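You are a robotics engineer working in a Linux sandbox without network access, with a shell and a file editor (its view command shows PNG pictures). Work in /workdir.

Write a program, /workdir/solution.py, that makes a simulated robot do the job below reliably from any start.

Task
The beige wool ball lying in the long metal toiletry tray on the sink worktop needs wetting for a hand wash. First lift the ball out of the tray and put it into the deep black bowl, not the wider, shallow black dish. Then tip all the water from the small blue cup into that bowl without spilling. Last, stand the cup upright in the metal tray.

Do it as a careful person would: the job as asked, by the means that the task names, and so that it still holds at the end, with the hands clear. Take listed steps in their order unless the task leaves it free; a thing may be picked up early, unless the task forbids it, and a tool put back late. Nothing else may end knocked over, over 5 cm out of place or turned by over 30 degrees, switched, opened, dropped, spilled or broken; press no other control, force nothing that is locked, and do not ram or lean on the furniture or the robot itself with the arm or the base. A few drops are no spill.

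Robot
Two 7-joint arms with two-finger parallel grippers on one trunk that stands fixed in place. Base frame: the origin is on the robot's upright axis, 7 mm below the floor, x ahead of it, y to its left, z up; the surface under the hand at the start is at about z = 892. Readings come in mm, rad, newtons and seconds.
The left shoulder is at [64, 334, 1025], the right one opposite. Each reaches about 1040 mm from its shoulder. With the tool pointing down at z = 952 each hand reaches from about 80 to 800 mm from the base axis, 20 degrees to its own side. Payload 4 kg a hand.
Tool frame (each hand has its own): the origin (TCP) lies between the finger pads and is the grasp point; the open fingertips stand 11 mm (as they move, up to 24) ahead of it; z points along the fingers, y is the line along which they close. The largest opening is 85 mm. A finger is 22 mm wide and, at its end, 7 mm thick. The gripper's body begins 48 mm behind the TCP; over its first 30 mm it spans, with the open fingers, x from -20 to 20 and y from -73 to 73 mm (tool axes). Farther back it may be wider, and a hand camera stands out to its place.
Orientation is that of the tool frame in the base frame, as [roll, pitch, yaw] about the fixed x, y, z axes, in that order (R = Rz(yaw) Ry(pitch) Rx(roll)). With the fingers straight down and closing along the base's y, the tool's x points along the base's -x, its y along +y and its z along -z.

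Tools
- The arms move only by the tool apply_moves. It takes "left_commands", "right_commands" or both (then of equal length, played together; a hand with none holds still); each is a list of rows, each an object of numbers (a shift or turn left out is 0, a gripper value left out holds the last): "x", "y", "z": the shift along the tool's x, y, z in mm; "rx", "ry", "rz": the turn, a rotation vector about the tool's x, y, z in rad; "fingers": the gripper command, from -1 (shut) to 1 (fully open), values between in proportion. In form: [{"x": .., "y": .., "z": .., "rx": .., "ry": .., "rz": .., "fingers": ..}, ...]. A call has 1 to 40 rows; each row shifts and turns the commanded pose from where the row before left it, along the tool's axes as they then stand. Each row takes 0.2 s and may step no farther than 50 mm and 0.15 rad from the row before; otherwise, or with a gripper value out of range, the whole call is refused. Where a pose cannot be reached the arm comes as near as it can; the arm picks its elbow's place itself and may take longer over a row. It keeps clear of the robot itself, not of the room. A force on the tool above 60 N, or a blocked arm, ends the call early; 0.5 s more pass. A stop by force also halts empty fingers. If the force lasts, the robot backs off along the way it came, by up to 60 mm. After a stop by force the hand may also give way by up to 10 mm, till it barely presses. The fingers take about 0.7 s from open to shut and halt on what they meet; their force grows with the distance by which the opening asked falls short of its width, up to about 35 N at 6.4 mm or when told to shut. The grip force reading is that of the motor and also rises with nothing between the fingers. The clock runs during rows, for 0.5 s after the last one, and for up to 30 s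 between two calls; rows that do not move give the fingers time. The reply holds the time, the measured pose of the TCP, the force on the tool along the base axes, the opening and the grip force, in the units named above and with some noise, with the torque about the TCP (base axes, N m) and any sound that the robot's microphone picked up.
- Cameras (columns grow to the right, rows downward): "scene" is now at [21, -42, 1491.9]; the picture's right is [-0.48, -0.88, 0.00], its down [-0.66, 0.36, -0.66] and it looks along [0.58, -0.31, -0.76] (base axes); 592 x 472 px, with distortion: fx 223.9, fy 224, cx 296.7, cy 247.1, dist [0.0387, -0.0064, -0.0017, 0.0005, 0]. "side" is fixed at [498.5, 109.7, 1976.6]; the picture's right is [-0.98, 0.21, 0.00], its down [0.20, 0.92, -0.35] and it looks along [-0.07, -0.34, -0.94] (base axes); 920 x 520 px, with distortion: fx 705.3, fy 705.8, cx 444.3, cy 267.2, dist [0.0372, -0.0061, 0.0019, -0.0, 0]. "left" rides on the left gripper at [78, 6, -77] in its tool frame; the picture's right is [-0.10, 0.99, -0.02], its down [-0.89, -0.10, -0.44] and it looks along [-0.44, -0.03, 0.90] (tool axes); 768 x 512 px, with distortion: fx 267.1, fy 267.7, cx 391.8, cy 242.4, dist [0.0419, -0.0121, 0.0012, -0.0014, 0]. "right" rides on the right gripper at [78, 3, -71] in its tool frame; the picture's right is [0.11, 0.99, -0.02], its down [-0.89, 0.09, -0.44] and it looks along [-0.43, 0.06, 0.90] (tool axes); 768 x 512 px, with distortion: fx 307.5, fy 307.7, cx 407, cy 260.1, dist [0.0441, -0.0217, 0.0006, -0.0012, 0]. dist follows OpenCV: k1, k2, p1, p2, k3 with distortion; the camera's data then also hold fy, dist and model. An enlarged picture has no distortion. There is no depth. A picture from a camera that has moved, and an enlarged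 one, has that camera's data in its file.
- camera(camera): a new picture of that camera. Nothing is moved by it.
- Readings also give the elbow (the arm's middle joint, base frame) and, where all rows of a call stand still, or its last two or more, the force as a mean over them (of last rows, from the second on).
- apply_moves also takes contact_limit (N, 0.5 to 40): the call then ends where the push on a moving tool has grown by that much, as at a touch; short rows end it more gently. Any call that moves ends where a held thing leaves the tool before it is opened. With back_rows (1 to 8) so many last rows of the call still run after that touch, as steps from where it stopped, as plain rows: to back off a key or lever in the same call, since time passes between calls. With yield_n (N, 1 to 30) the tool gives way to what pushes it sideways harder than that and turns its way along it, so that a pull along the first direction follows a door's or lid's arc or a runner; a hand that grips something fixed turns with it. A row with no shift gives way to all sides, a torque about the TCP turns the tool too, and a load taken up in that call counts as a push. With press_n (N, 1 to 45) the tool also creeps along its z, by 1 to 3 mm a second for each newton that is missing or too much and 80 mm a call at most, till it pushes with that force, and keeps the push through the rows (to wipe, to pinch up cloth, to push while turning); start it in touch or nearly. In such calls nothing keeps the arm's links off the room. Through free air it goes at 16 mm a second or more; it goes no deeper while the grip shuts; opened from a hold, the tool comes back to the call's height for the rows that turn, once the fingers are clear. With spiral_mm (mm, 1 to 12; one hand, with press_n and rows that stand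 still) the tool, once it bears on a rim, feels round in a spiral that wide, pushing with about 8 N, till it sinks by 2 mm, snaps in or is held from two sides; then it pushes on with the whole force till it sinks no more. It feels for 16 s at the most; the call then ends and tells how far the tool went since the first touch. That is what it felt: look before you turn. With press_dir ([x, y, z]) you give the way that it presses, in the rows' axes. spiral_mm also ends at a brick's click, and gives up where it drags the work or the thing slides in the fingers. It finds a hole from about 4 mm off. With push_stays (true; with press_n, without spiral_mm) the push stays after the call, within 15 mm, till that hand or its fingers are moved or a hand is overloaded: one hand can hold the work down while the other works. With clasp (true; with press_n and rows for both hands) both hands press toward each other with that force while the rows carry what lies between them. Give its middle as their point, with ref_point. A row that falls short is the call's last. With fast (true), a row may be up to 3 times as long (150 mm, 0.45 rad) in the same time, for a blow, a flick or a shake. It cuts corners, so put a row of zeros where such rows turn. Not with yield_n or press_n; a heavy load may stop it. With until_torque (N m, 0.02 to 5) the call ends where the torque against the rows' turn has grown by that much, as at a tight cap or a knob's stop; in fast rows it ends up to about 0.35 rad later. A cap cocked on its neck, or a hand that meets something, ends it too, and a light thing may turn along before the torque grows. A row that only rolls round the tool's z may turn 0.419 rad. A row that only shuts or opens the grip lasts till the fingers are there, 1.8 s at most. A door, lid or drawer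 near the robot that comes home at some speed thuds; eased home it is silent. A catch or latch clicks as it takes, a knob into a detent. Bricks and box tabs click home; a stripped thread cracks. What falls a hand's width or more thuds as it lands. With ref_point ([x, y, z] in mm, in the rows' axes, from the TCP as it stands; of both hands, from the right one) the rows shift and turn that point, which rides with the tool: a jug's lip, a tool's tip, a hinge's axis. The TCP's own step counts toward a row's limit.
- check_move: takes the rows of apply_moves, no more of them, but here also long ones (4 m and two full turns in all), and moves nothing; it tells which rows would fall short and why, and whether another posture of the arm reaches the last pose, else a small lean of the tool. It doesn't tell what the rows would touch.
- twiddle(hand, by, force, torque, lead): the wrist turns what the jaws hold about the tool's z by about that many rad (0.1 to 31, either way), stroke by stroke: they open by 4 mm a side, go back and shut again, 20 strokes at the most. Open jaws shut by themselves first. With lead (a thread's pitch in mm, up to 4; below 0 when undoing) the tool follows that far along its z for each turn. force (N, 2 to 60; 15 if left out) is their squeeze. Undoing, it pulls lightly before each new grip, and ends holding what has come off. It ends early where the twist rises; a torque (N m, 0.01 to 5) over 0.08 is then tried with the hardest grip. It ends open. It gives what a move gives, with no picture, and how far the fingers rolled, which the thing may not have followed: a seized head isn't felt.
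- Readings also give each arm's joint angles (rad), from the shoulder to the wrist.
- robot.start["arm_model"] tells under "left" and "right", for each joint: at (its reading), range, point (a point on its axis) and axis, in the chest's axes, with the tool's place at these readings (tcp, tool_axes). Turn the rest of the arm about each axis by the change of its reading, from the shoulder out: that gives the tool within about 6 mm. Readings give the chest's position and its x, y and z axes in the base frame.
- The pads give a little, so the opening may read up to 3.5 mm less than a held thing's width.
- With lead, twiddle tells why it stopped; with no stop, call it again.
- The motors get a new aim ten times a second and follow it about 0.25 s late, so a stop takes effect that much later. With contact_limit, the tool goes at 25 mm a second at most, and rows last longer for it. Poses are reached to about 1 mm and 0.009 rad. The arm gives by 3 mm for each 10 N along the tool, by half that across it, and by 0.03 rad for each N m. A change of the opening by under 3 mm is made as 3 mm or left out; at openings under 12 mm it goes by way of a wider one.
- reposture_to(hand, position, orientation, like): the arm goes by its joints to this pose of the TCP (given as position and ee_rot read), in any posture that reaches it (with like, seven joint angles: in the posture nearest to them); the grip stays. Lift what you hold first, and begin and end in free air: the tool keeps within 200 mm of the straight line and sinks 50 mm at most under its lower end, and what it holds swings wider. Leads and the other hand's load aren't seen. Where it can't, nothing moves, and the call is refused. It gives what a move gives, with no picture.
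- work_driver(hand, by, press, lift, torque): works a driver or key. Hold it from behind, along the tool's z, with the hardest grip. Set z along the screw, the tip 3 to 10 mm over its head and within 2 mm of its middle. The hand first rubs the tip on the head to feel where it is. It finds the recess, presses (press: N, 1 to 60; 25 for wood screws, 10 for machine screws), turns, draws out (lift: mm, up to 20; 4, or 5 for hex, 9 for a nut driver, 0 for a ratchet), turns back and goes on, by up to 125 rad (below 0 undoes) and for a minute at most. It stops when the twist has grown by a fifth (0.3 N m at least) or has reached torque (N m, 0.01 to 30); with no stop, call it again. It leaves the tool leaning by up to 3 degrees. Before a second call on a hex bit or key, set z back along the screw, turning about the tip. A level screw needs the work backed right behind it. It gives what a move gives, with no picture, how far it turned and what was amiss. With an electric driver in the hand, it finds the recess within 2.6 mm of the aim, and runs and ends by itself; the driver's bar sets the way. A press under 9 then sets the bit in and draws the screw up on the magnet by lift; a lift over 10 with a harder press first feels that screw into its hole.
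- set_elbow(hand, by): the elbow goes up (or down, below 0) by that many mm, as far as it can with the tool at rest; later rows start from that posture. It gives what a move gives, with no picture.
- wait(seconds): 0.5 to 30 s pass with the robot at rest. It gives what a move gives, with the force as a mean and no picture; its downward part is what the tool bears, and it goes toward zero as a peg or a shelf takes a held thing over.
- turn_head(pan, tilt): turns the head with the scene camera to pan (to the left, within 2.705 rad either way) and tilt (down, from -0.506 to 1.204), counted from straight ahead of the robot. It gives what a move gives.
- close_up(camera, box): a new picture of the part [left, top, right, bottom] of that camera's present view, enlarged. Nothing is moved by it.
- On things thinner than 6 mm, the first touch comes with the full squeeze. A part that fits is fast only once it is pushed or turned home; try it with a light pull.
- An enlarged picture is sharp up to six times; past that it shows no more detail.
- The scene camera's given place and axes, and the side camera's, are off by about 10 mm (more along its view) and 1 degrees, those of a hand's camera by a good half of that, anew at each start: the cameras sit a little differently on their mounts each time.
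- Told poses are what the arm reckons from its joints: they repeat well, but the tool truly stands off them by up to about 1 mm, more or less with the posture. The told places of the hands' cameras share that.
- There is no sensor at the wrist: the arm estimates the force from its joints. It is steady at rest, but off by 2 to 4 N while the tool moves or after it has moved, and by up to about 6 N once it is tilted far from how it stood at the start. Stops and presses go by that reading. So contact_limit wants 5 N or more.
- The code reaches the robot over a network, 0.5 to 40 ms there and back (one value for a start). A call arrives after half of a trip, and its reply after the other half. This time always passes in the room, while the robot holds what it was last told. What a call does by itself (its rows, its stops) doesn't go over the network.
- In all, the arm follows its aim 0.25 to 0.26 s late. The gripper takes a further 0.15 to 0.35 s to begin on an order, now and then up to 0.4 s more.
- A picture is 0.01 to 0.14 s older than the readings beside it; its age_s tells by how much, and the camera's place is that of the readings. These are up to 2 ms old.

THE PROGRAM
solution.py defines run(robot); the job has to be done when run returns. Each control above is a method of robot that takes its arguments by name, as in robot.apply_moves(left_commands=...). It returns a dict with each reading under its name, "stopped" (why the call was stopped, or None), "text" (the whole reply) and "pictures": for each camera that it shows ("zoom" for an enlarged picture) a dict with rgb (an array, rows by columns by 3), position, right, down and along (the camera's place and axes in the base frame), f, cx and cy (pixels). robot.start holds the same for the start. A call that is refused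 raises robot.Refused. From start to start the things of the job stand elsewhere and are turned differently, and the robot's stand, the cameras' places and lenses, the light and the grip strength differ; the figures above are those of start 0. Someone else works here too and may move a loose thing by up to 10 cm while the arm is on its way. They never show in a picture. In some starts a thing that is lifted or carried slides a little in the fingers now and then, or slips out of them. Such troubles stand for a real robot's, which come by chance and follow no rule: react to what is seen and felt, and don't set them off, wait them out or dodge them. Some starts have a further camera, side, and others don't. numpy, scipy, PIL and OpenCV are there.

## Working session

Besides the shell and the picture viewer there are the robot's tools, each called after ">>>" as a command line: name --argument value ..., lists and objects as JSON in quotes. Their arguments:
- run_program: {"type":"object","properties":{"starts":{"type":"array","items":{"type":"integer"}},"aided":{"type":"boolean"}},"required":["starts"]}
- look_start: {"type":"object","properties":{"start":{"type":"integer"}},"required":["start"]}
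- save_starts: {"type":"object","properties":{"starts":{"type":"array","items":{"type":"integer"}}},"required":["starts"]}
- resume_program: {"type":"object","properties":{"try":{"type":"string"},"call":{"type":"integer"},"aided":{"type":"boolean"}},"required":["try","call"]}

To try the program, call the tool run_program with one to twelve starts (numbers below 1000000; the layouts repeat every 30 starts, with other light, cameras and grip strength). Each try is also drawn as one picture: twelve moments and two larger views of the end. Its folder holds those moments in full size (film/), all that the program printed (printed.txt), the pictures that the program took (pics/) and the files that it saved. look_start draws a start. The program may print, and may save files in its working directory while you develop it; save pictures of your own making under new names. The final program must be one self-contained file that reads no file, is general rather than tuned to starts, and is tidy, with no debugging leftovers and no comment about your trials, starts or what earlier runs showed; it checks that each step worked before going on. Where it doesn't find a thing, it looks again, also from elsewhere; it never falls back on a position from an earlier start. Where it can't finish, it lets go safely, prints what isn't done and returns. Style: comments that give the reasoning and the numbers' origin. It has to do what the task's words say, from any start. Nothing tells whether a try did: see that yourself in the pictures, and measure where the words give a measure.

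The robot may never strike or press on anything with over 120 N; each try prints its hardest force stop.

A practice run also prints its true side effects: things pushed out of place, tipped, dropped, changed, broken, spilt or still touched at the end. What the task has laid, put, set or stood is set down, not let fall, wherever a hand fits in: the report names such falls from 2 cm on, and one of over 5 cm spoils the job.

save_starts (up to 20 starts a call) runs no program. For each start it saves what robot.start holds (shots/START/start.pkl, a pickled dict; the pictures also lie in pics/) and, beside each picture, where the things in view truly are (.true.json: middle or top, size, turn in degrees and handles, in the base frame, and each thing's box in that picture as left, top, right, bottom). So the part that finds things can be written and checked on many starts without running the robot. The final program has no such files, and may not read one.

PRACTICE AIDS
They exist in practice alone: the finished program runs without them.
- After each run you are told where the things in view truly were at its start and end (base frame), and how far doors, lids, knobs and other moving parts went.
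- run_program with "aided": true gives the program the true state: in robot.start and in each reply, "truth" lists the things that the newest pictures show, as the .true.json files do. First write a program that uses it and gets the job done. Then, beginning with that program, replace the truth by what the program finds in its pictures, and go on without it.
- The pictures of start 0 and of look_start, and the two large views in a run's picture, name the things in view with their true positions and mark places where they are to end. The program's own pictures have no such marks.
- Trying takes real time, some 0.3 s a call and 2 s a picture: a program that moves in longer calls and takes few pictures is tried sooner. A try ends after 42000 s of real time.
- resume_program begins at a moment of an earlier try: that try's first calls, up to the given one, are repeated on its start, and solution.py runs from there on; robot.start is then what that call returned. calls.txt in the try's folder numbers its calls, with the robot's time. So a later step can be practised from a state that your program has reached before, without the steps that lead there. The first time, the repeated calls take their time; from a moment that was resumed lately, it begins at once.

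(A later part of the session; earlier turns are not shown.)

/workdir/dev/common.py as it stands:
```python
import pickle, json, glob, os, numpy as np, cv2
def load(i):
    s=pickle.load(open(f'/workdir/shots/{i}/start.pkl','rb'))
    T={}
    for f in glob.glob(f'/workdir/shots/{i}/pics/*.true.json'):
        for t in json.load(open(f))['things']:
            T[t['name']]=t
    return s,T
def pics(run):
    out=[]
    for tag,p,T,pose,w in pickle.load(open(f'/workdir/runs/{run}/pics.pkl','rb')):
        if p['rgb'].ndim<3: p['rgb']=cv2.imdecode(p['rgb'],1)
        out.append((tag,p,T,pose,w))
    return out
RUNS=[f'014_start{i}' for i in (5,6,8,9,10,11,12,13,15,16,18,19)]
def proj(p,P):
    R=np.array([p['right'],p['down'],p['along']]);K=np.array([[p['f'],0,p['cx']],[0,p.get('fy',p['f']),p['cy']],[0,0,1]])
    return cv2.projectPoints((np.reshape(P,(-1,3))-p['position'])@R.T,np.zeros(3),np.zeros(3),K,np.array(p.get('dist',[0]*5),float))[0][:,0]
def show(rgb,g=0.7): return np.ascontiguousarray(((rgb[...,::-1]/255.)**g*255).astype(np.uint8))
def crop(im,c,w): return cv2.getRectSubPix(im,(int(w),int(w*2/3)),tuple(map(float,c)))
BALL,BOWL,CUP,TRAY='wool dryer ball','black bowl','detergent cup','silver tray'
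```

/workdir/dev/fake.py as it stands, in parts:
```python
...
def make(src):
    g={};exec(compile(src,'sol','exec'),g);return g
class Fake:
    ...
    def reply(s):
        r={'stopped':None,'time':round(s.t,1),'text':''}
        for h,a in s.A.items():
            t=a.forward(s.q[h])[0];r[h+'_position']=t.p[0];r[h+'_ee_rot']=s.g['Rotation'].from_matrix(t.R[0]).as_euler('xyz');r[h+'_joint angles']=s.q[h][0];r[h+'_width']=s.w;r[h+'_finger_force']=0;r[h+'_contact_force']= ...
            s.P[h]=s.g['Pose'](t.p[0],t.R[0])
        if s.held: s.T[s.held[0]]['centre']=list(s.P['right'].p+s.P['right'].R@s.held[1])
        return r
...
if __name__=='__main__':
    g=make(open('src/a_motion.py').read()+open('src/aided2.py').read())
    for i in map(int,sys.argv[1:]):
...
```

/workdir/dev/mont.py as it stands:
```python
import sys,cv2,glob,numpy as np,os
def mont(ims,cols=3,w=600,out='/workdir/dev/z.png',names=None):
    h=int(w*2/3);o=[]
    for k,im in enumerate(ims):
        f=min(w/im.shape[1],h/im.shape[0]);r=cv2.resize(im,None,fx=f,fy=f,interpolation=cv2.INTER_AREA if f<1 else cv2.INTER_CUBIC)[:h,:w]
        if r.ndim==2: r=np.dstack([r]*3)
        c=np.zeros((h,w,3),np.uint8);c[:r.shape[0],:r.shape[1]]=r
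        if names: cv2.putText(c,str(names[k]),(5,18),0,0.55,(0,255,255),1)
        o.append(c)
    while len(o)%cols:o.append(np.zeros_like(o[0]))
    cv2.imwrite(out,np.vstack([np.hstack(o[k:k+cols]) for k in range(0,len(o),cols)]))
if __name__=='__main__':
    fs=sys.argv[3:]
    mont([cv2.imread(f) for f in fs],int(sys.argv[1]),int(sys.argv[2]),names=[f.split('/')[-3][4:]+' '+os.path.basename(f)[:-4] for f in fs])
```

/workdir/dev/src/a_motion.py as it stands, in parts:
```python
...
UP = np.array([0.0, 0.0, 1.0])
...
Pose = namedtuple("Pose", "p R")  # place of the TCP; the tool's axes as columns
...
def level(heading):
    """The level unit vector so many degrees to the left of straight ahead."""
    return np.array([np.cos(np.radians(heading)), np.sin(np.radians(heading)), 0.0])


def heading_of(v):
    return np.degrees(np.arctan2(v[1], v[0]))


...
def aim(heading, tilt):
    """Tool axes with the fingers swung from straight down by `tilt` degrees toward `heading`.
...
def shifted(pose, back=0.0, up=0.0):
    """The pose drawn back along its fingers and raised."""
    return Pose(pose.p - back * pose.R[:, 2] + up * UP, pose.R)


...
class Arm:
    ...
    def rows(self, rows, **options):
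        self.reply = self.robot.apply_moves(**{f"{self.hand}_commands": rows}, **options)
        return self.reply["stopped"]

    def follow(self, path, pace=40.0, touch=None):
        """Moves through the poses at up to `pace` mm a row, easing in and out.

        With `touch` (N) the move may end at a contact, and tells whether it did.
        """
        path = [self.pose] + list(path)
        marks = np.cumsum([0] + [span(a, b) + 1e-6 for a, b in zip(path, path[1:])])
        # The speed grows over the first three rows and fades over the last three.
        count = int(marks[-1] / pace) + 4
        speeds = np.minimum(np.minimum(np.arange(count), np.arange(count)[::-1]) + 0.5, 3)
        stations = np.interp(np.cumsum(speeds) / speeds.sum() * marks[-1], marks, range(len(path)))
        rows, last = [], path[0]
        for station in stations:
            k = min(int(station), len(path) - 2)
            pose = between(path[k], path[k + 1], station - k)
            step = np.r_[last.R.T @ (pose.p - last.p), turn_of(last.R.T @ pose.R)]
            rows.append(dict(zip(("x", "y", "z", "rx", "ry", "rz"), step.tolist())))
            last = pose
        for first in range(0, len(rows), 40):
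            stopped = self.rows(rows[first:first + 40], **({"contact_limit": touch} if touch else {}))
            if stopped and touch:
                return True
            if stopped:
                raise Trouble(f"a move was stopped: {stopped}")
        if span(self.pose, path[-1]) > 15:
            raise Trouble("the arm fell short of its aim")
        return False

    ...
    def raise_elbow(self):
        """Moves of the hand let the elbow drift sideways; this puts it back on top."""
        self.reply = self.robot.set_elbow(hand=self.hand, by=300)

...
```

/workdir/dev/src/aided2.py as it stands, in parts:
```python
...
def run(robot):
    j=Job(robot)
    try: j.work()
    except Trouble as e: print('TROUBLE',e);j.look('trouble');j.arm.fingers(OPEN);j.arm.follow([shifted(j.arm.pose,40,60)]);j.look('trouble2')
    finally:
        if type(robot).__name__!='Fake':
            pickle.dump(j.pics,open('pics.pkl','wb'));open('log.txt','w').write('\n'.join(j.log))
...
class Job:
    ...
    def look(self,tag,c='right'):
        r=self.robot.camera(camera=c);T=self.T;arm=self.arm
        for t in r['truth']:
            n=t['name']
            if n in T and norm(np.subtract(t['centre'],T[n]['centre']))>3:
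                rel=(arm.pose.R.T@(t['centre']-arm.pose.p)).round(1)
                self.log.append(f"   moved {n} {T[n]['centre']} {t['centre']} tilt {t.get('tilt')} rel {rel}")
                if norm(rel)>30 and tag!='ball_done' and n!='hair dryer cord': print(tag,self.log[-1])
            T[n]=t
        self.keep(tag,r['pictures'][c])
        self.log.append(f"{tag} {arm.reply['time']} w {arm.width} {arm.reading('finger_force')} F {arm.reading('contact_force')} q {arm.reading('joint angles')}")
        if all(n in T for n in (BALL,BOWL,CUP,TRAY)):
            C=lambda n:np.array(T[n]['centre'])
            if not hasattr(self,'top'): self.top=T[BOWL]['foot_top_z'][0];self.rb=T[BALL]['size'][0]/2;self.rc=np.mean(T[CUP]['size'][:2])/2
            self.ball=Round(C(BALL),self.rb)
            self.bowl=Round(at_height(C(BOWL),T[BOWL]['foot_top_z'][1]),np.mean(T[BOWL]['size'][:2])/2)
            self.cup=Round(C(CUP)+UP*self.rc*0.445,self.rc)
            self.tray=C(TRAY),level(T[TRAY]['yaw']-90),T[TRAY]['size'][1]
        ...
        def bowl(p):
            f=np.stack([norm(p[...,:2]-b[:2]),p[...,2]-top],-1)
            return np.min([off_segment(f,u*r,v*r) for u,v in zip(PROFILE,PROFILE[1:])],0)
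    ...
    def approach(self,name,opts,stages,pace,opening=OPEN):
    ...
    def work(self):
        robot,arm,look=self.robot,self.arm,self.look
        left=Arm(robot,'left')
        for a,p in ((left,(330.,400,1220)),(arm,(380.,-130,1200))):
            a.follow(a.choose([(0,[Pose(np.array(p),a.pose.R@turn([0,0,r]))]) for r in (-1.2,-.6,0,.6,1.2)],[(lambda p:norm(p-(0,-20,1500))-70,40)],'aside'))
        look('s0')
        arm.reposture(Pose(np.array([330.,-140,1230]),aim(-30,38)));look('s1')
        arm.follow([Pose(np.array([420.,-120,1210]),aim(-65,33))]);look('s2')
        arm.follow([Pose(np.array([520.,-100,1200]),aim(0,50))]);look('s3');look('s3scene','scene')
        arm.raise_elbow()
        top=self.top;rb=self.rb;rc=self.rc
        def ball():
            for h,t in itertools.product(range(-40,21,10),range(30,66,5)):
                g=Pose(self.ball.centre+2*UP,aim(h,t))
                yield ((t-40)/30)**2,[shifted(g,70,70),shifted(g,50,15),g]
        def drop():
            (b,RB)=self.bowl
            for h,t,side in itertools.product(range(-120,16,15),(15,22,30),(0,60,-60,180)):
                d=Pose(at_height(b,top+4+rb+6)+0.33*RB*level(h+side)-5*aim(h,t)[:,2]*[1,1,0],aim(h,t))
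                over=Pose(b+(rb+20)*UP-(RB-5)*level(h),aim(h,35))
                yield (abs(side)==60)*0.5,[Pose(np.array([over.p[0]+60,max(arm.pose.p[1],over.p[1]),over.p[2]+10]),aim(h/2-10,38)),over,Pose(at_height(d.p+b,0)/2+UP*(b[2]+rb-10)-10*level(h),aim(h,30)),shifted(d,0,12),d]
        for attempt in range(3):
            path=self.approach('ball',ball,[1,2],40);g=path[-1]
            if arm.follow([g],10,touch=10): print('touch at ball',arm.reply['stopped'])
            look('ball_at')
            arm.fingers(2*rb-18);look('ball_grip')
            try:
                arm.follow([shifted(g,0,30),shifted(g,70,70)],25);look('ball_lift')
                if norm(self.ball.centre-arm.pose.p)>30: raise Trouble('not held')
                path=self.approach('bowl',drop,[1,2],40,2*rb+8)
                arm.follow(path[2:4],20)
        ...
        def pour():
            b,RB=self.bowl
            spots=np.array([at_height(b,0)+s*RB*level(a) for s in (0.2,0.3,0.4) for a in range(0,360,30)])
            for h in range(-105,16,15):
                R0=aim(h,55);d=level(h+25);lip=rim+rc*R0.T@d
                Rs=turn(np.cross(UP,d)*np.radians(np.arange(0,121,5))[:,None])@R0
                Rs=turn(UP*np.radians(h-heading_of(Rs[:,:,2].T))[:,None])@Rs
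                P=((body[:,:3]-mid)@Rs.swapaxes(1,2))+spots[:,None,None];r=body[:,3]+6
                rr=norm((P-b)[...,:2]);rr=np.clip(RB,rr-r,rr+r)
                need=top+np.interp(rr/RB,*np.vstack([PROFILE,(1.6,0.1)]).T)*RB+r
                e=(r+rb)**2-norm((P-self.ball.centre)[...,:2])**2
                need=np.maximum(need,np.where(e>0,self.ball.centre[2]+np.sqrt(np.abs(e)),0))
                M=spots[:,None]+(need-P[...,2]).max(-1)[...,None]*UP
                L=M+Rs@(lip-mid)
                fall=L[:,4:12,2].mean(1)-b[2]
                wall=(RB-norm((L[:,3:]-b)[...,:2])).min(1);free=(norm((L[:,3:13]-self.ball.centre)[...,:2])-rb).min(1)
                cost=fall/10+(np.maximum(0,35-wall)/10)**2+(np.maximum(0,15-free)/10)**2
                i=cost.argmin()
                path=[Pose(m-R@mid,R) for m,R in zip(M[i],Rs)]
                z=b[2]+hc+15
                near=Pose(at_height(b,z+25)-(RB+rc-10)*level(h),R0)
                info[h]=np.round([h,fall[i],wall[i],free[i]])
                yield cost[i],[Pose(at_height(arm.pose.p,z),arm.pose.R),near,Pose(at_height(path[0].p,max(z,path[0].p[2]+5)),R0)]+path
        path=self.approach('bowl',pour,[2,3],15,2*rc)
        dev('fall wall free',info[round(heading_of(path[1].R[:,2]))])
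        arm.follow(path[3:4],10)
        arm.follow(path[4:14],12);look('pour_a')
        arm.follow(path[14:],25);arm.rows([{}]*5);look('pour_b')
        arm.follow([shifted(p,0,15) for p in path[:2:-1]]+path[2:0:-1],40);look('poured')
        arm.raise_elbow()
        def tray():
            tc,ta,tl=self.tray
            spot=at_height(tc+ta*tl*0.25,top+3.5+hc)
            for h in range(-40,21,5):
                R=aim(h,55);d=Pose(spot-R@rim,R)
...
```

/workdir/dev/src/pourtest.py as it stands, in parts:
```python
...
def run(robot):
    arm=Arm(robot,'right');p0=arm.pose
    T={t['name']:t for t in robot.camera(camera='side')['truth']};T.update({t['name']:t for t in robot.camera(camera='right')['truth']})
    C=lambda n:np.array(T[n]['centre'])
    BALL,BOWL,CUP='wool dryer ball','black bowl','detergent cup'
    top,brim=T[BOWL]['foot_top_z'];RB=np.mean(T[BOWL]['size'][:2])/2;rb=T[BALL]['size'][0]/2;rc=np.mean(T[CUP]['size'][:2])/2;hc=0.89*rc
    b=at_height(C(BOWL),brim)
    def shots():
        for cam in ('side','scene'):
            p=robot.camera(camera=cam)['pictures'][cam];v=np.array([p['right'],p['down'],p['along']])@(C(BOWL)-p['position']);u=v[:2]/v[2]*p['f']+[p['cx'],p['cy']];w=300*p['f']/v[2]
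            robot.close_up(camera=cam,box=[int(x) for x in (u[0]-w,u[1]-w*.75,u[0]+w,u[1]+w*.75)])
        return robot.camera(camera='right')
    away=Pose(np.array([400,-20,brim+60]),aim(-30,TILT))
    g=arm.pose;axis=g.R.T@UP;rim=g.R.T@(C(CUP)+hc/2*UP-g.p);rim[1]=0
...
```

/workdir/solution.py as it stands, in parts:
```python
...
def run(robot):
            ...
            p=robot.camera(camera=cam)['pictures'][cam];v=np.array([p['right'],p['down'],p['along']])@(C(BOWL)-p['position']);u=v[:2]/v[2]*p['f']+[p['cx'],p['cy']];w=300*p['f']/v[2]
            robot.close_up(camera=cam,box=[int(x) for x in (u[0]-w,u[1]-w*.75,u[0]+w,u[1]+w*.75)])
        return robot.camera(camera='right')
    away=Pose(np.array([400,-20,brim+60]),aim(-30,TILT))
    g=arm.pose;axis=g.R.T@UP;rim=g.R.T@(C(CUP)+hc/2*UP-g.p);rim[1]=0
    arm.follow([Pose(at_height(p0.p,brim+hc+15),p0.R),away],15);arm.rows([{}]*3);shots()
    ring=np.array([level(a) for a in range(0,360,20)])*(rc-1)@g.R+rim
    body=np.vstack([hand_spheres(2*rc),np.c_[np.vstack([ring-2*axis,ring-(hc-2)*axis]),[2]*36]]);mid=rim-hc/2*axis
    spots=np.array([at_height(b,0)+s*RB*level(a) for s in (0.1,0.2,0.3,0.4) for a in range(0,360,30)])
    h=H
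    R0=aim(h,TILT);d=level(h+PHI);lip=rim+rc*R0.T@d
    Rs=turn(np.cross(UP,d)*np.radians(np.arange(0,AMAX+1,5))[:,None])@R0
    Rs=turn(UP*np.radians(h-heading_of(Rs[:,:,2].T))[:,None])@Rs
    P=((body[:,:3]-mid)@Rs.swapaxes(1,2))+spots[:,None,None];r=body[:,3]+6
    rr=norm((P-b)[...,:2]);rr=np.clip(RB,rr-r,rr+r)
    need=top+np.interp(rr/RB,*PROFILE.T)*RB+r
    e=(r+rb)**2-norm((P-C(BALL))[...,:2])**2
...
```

View /workdir/dev/z.png

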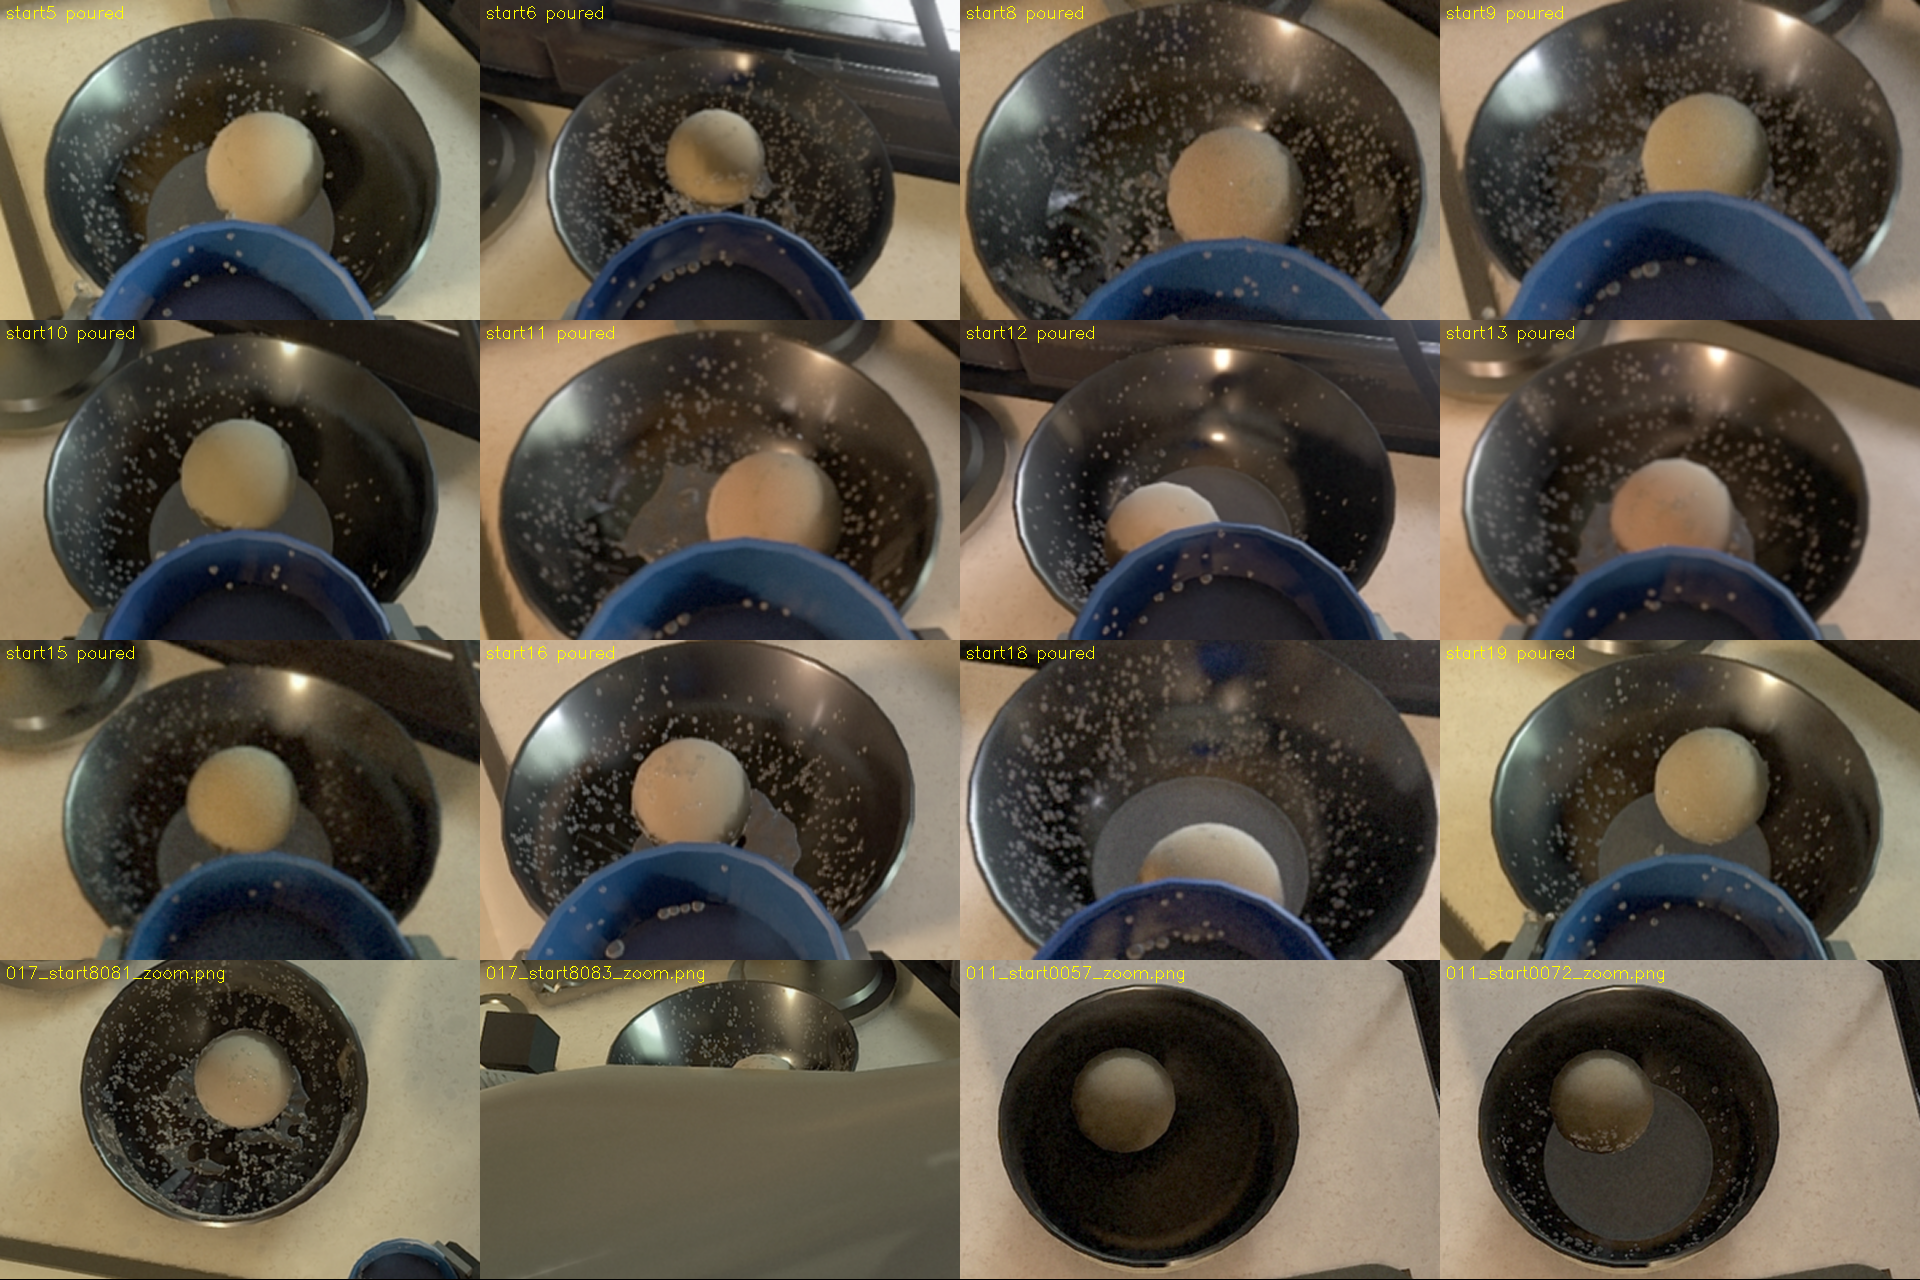

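```bash
cd /workdir/dev; python3 - <<'E'
from common import *
from mont import mont
ims=[];n=[]
for r in RUNS:
    o=[]
    for tag,p,T,pose,w in pics(r):
        if tag in('ball1','ball_in','ball_done','pour1','pour_a','pour_b','poured','tray1'):
            b=T[BALL];o.append('%s/%s/%s'%(','.join('%d'%x for x in np.subtract(b['centre'],T[BOWL]['centre'][:2]+[T[BOWL]['foot_top_z'][0]])),int(b['tilt']),int(b['foot_top_z'][0]-T[BOWL]['foot_top_z'][0])))
        if tag=='pour_a': ims.append(show(p['rgb']));n.append(r[4:]+' '+tag)
    print(r[9:],b['size'],*o[1:],T[BOWL]['yaw'])
for i in (2,3,4):
    f=sorted(glob.glob(f'../runs/013_start{i}/pics/*right.png'))[-5];ims.append(show(cv2.imread(f)[...,::-1]));n.append(f'{i} poured')
f=sorted(glob.glob(f'../runs/018_start8/pics/*right.png'))[-3];ims.append(show(cv2.imread(f)[...,::-1]));n.append(f'018 a')
mont(ims,4,480,names=n)
E
```

```text
5 [68.0, 68.0, 67.0] 14,-24,39/10/-2 11,-19,38/0/5 11,-19,38/0/5 11,-19,38/0/5 11,-20,38/0/5 11,-20,38/0/5 11,-20,38/0/5 180.0
6 [73.0, 73.0, 72.0] 8,-30,42/23/-6 13,-31,42/30/-14 13,-31,42/30/-14 13,-31,42/30/-14 13,-31,42/30/-14 13,-31,42/30/-14 13,-31,42/30/-14 15.0
8 [73.0, 73.0, 72.0] 23,-24,42/15/-5 -4,-15,41/30/-16 -5,-16,41/30/-16 -7,-18,41/30/-16 -7,-18,41/30/-16 -7,-18,41/30/-16 -7,-18,41/30/-16 -174.0
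9 [75.0, 75.0, 74.0] 16,-28,44/14/-4 10,-21,42/0/5 10,-21,42/0/5 7,-25,43/4/2 9,-23,45/0/8 9,-23,42/0/5 9,-23,42/0/5 173.0
10 [64.0, 64.0, 63.0] 14,-23,38/11/-1 11,-18,36/0/4 11,-18,36/0/4 11,-18,36/0/4 11,-18,36/0/4 11,-18,36/0/4 11,-18,36/0/4 69.0
11 [66.0, 66.0, 65.0] 8,-27,39/16/-5 4,-19,37/0/5 4,-19,37/0/5 4,-19,39/0/6 -14,-23,37/30/-13 -14,-23,37/30/-13 -14,-23,37/30/-13 176.0
12 [72.0, 72.0, 71.0] 8,-29,42/25/-11 9,-32,41/30/-14 9,-32,41/30/-14 11,-35,43/30/-8 23,5,43/25/-10 20,26,41/30/-10 20,26,41/30/-10 -64.0
13 [67.0, 67.0, 66.0] 14,-24,39/15/-3 0,-1,38/30/-10 0,-1,38/30/-10 -2,-1,38/30/-10 -2,-1,38/30/-10 -2,-1,38/30/-10 -2,-1,38/30/-10 -90.0
15 [65.0, 65.0, 64.0] 14,-24,38/11/-3 11,-19,36/0/4 11,-19,36/0/4 11,-19,36/0/4 11,-19,36/0/4 11,-19,36/0/4 11,-19,36/0/4 -23.0
16 [73.0, 73.0, 72.0] 31,-8,43/13/-4 25,-2,41/0/6 25,-2,41/0/6 25,-2,41/0/6 25,-2,41/0/6 25,-2,41/0/6 25,-2,41/0/6 87.0
18 [75.0, 75.0, 73.0] 0,34,43/30/-14 -5,34,43/30/-10 -5,34,43/30/-10 -5,34,43/30/-10 -5,34,43/30/-10 -5,34,43/30/-10 -5,34,43/30/-10 -117.0
19 [65.0, 65.0, 64.0] 14,-24,44/7/7 15,-32,38/19/-5 15,-32,38/19/-5 15,-32,38/19/-5 15,-32,38/19/-5 15,-32,38/19/-5 15,-32,38/19/-5 9.0
```

View /workdir/dev/z.png

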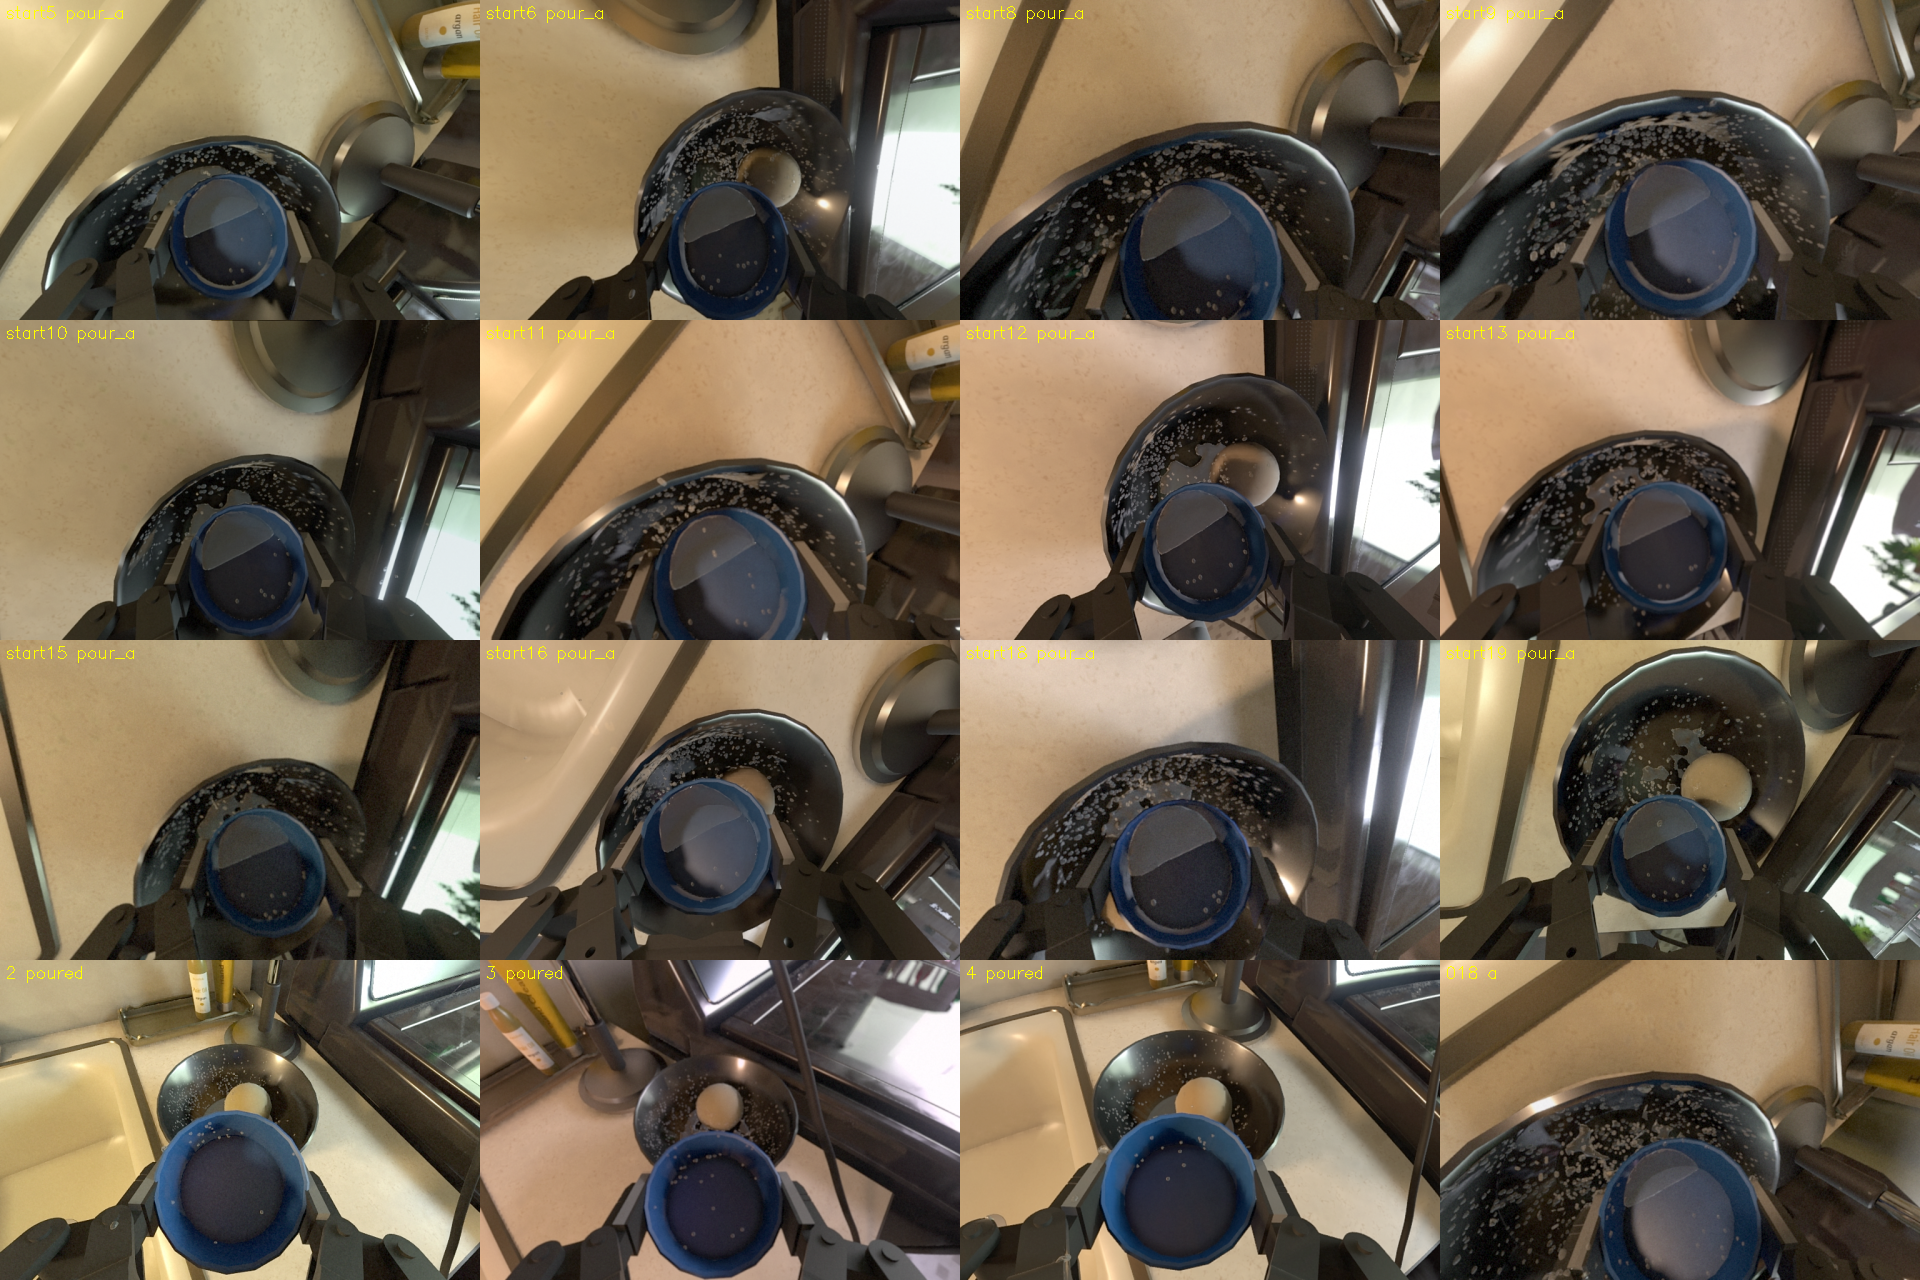

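```bash
cd /workdir/dev; python3 - <<'E'
from common import *
from mont import mont
ims=[];n=[]
for d in ('017_start8','018_start8'):
    f=sorted(glob.glob(f'../runs/{d}/pics/*zoom.png'))[-2]
    im=cv2.imread(f);ims.append(crop(show(im[...,::-1]),(im.shape[1]/2-10,im.shape[0]/2),300));n.append(d+f[-12:])
    f=sorted(glob.glob(f'../runs/{d}/pics/*right.png'))[-1];p=json.load(open(f[:-3]+'json'));p={k:np.array(v) for k,v in p.items()}
    im=cv2.imread(f);ims.append(crop(show(im[...,::-1]),proj(p,(563,-138,1030))[0],260));n.append(d+f[-12:])
mont(ims,2,800,names=n)
E
```

```text
(no output)
```

View /workdir/dev/z.png

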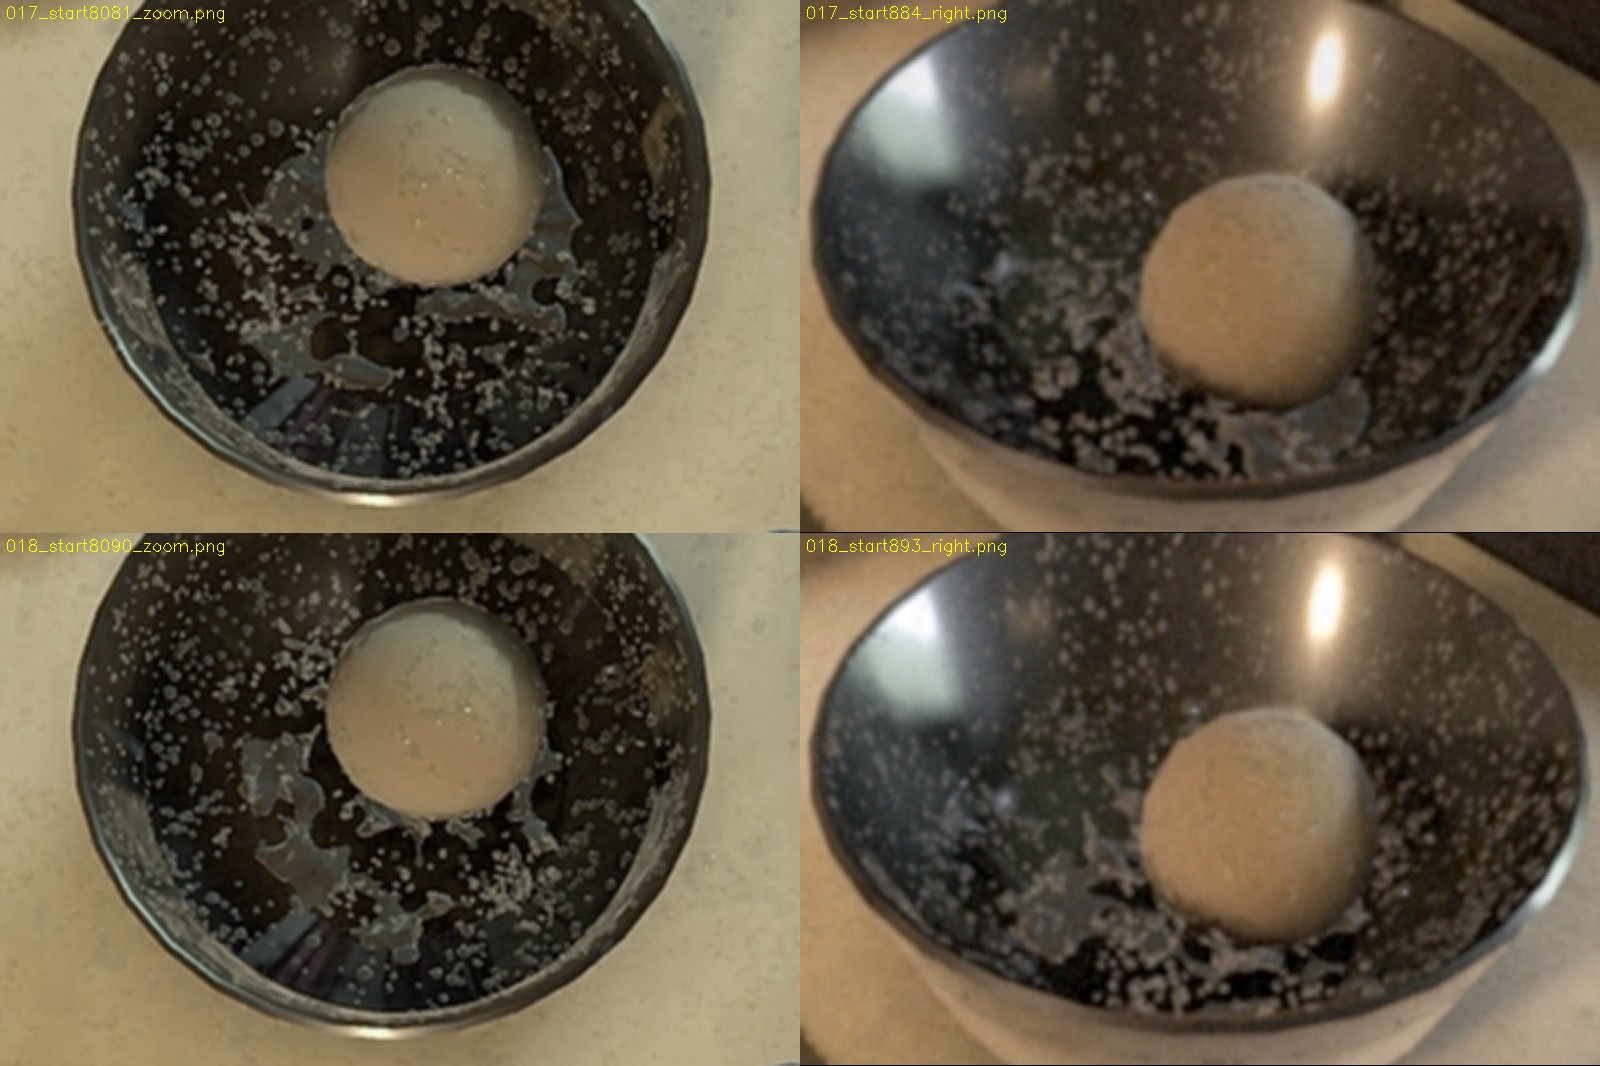

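>>> save_starts --starts '[36,38,66,68,96,98,126,128,156,158,39,69,99,33,63,46,76]'

```text
shots/36: start.pkl, pics/000_scene.true.json, pics/000_right.true.json, pics/000_left.true.json, pics/000_side.true.json
shots/38: start.pkl, pics/000_scene.true.json, pics/000_right.true.json, pics/000_left.true.json, pics/000_side.true.json
shots/66: start.pkl, pics/000_scene.true.json, pics/000_right.true.json, pics/000_left.true.json, pics/000_side.true.json
shots/68: start.pkl, pics/000_scene.true.json, pics/000_right.true.json, pics/000_left.true.json, pics/000_side.true.json
shots/96: start.pkl, pics/000_scene.true.json, pics/000_right.true.json, pics/000_left.true.json, pics/000_side.true.json
shots/98: start.pkl, pics/000_scene.true.json, pics/000_right.true.json, pics/000_left.true.json, pics/000_side.true.json
shots/126: start.pkl, pics/000_scene.true.json, pics/000_right.true.json, pics/000_left.true.json, pics/000_side.true.json
shots/128: start.pkl, pics/000_scene.true.json, pics/000_right.true.json, pics/000_left.true.json, pics/000_side.true.json
shots/156: start.pkl, pics/000_scene.true.json, pics/000_right.true.json, pics/000_left.true.json, pics/000_side.true.json
shots/158: start.pkl, pics/000_scene.true.json, pics/000_right.true.json, pics/000_left.true.json, pics/000_side.true.json
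shots/39: start.pkl, pics/000_scene.true.json, pics/000_right.true.json, pics/000_left.true.json, pics/000_side.true.json
shots/69: start.pkl, pics/000_scene.true.json, pics/000_right.true.json, pics/000_left.true.json, pics/000_side.true.json
shots/99: start.pkl, pics/000_scene.true.json, pics/000_right.true.json, pics/000_left.true.json, pics/000_side.true.json
shots/33: start.pkl, pics/000_scene.true.json, pics/000_right.true.json, pics/000_left.true.json, pics/000_side.true.json
shots/63: start.pkl, pics/000_scene.true.json, pics/000_right.true.json, pics/000_left.true.json, pics/000_side.true.json
shots/46: start.pkl, pics/000_scene.true.json, pics/000_right.true.json, pics/000_left.true.json, pics/000_side.true.json
shots/76: start.pkl, pics/000_scene.true.json, pics/000_right.true.json, pics/000_left.true.json, pics/000_side.true.json
```

```bash
cd /workdir/dev; cp src/aided2.py src/aided3.py; python3 - <<'E'
s=open('src/aided3.py').read()
s=s.replace("    j=Job(robot)\n","""    global V
    V=dict(DEFAULT);V.update(robot.variant if type(robot).__name__=='Fake' else VARIANTS[round(robot.start['pictures']['right']['cx']+robot.start['pictures']['right']['f'],1)])
    j=Job(robot)
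""")
s=s.replace("for h,t,side in itertools.product(range(-120,16,15),(15,22,30),(0,60,-60,180)):","for h,t,side in itertools.product(range(-120,16,15),V['tilts'] or [np.clip(self.picktilt-19,15,30)],V['sides']):")
s=s.replace("0.33*RB*level(h+side)","V['off']*RB*level(h+side)")
s=s.replace("path=self.approach('ball',ball,[1,2],40);g=path[-1]","if V['noball']: arm.follow([Pose(self.bowl.centre+80*UP-120*level(-50),aim(-50,45))]);break\n            path=self.approach('ball',ball,[1,2],40);g=path[-1];self.picktilt=np.degrees(np.arccos(-g.R[2,2]))")
s=s.replace("np.maximum(0,35-wall)","np.maximum(0,V['wall']-wall)").replace("for s in (0.2,0.3,0.4)","for s in (0.1,0.2,0.3,0.4)")
a=s.index("        arm.follow(path[4:14],12)");b=s.index("        arm.raise_elbow()\n        def tray")
s=s[:a]+'''        t0=arm.reply['time']
        if V['pace']: arm.follow(path[4:],V['pace'])
        else: arm.follow(path[4:14],12);look('pour_a');arm.follow(path[14:],25)
        arm.rows([{}]*3)
        arm.follow([shifted(p,0,15) for p in path[:2:-1]]+[path[2],shifted(path[1],30,30)],48);look('poured');print(V['name'],round(arm.reply['time']-t0,1),info[round(heading_of(path[1].R[:,2]))],self.T[BALL]['tilt'])
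        arm.rows([{}]*13);look('poured2');arm.rows([{}]*18);look('poured3')
'''
open('src/aided3.py','w').write(s)
s=open('src/a_motion.py').read()
s=s.replace('''**({"contact_limit": touch} if touch else {}))''','''**({"contact_limit": touch} if touch else {"fast": True} if pace > 50 else {}))''')
open('src/a_motion.py','w').write(s)
E
cat > var.py <<'E'
import sys
from fake import *
DEFAULT=dict(noball=0,off=0.33,tilts=(15,22,30),sides=(0,),wall=35,pace=0)
def build(V,src='src/aided3.py'):
    key=lambda i:round(float(load(i)[0]['pictures']['right']['cx']+load(i)[0]['pictures']['right']['f']),1)
    for i,v in V.items(): v['name']=' '.join(f'{k}={x}' for k,x in v.items())
    VV={key(i):v for i,v in V.items()};assert len(VV)==len(V)
    src=open('src/a_motion.py').read()+open(src).read()+f'\nDEFAULT={DEFAULT}\nVARIANTS={VV}\n'
    open('../solution.py','w').write(src);g=make(src)
    for i,v in V.items():
        r=Fake(g,i);r.variant=v;print(i,end=' ');g['run'](r)
E
python3 - <<'E'
from var import *
build({8:dict(noball=1),38:dict(off=.43,tilts=()),68:dict(off=.43,tilts=(),pace=45,wall=55),98:dict(pace=45),128:dict(pace=120),158:dict(sides=(180,),tilts=(5,10,15),off=.36,pace=45),
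6:dict(off=0.,pace=45),36:dict(off=.43,tilts=()),66:dict(off=.43,tilts=(),pace=45,wall=55),96:dict(pace=45),126:dict(pace=120),156:dict(sides=(180,),tilts=(5,10,15),off=.36,pace=45)})
E
```

```text
8 noball=1 23.7 [-30. -51.  41. 227.] 0
38 off=0.43 tilts=() 23.7 [ 15. -17.  30.  50.] 0
68 off=0.43 tilts=() pace=45 wall=55 13.7 [ 0. -2. 49. 23.] 0
98 pace=45 13.9 [  0. -12.  29.  36.] 0
128 pace=120 10.9 [  0. -12.  29.  36.] 0
158 sides=(180,) tilts=(5, 10, 15) off=0.36 pace=45 14.1 [-30. -17.  30.  19.] 0
6 off=0.0 pace=45 13.9 [-75.  -8.  30.  23.] 0
36 off=0.43 tilts=() 23.5 [-75. -13.  41.   8.] 0
66 off=0.43 tilts=() pace=45 wall=55 13.9 [ 15. -14.  52.  40.] 0
96 pace=45 13.7 [-60.   2.  35.  18.] 0
126 pace=120 10.7 [-60.   2.  35.  18.] 0
156 sides=(180,) tilts=(5, 10, 15) off=0.36 pace=45 13.9 [-75. -18.  28.  40.] 0
```

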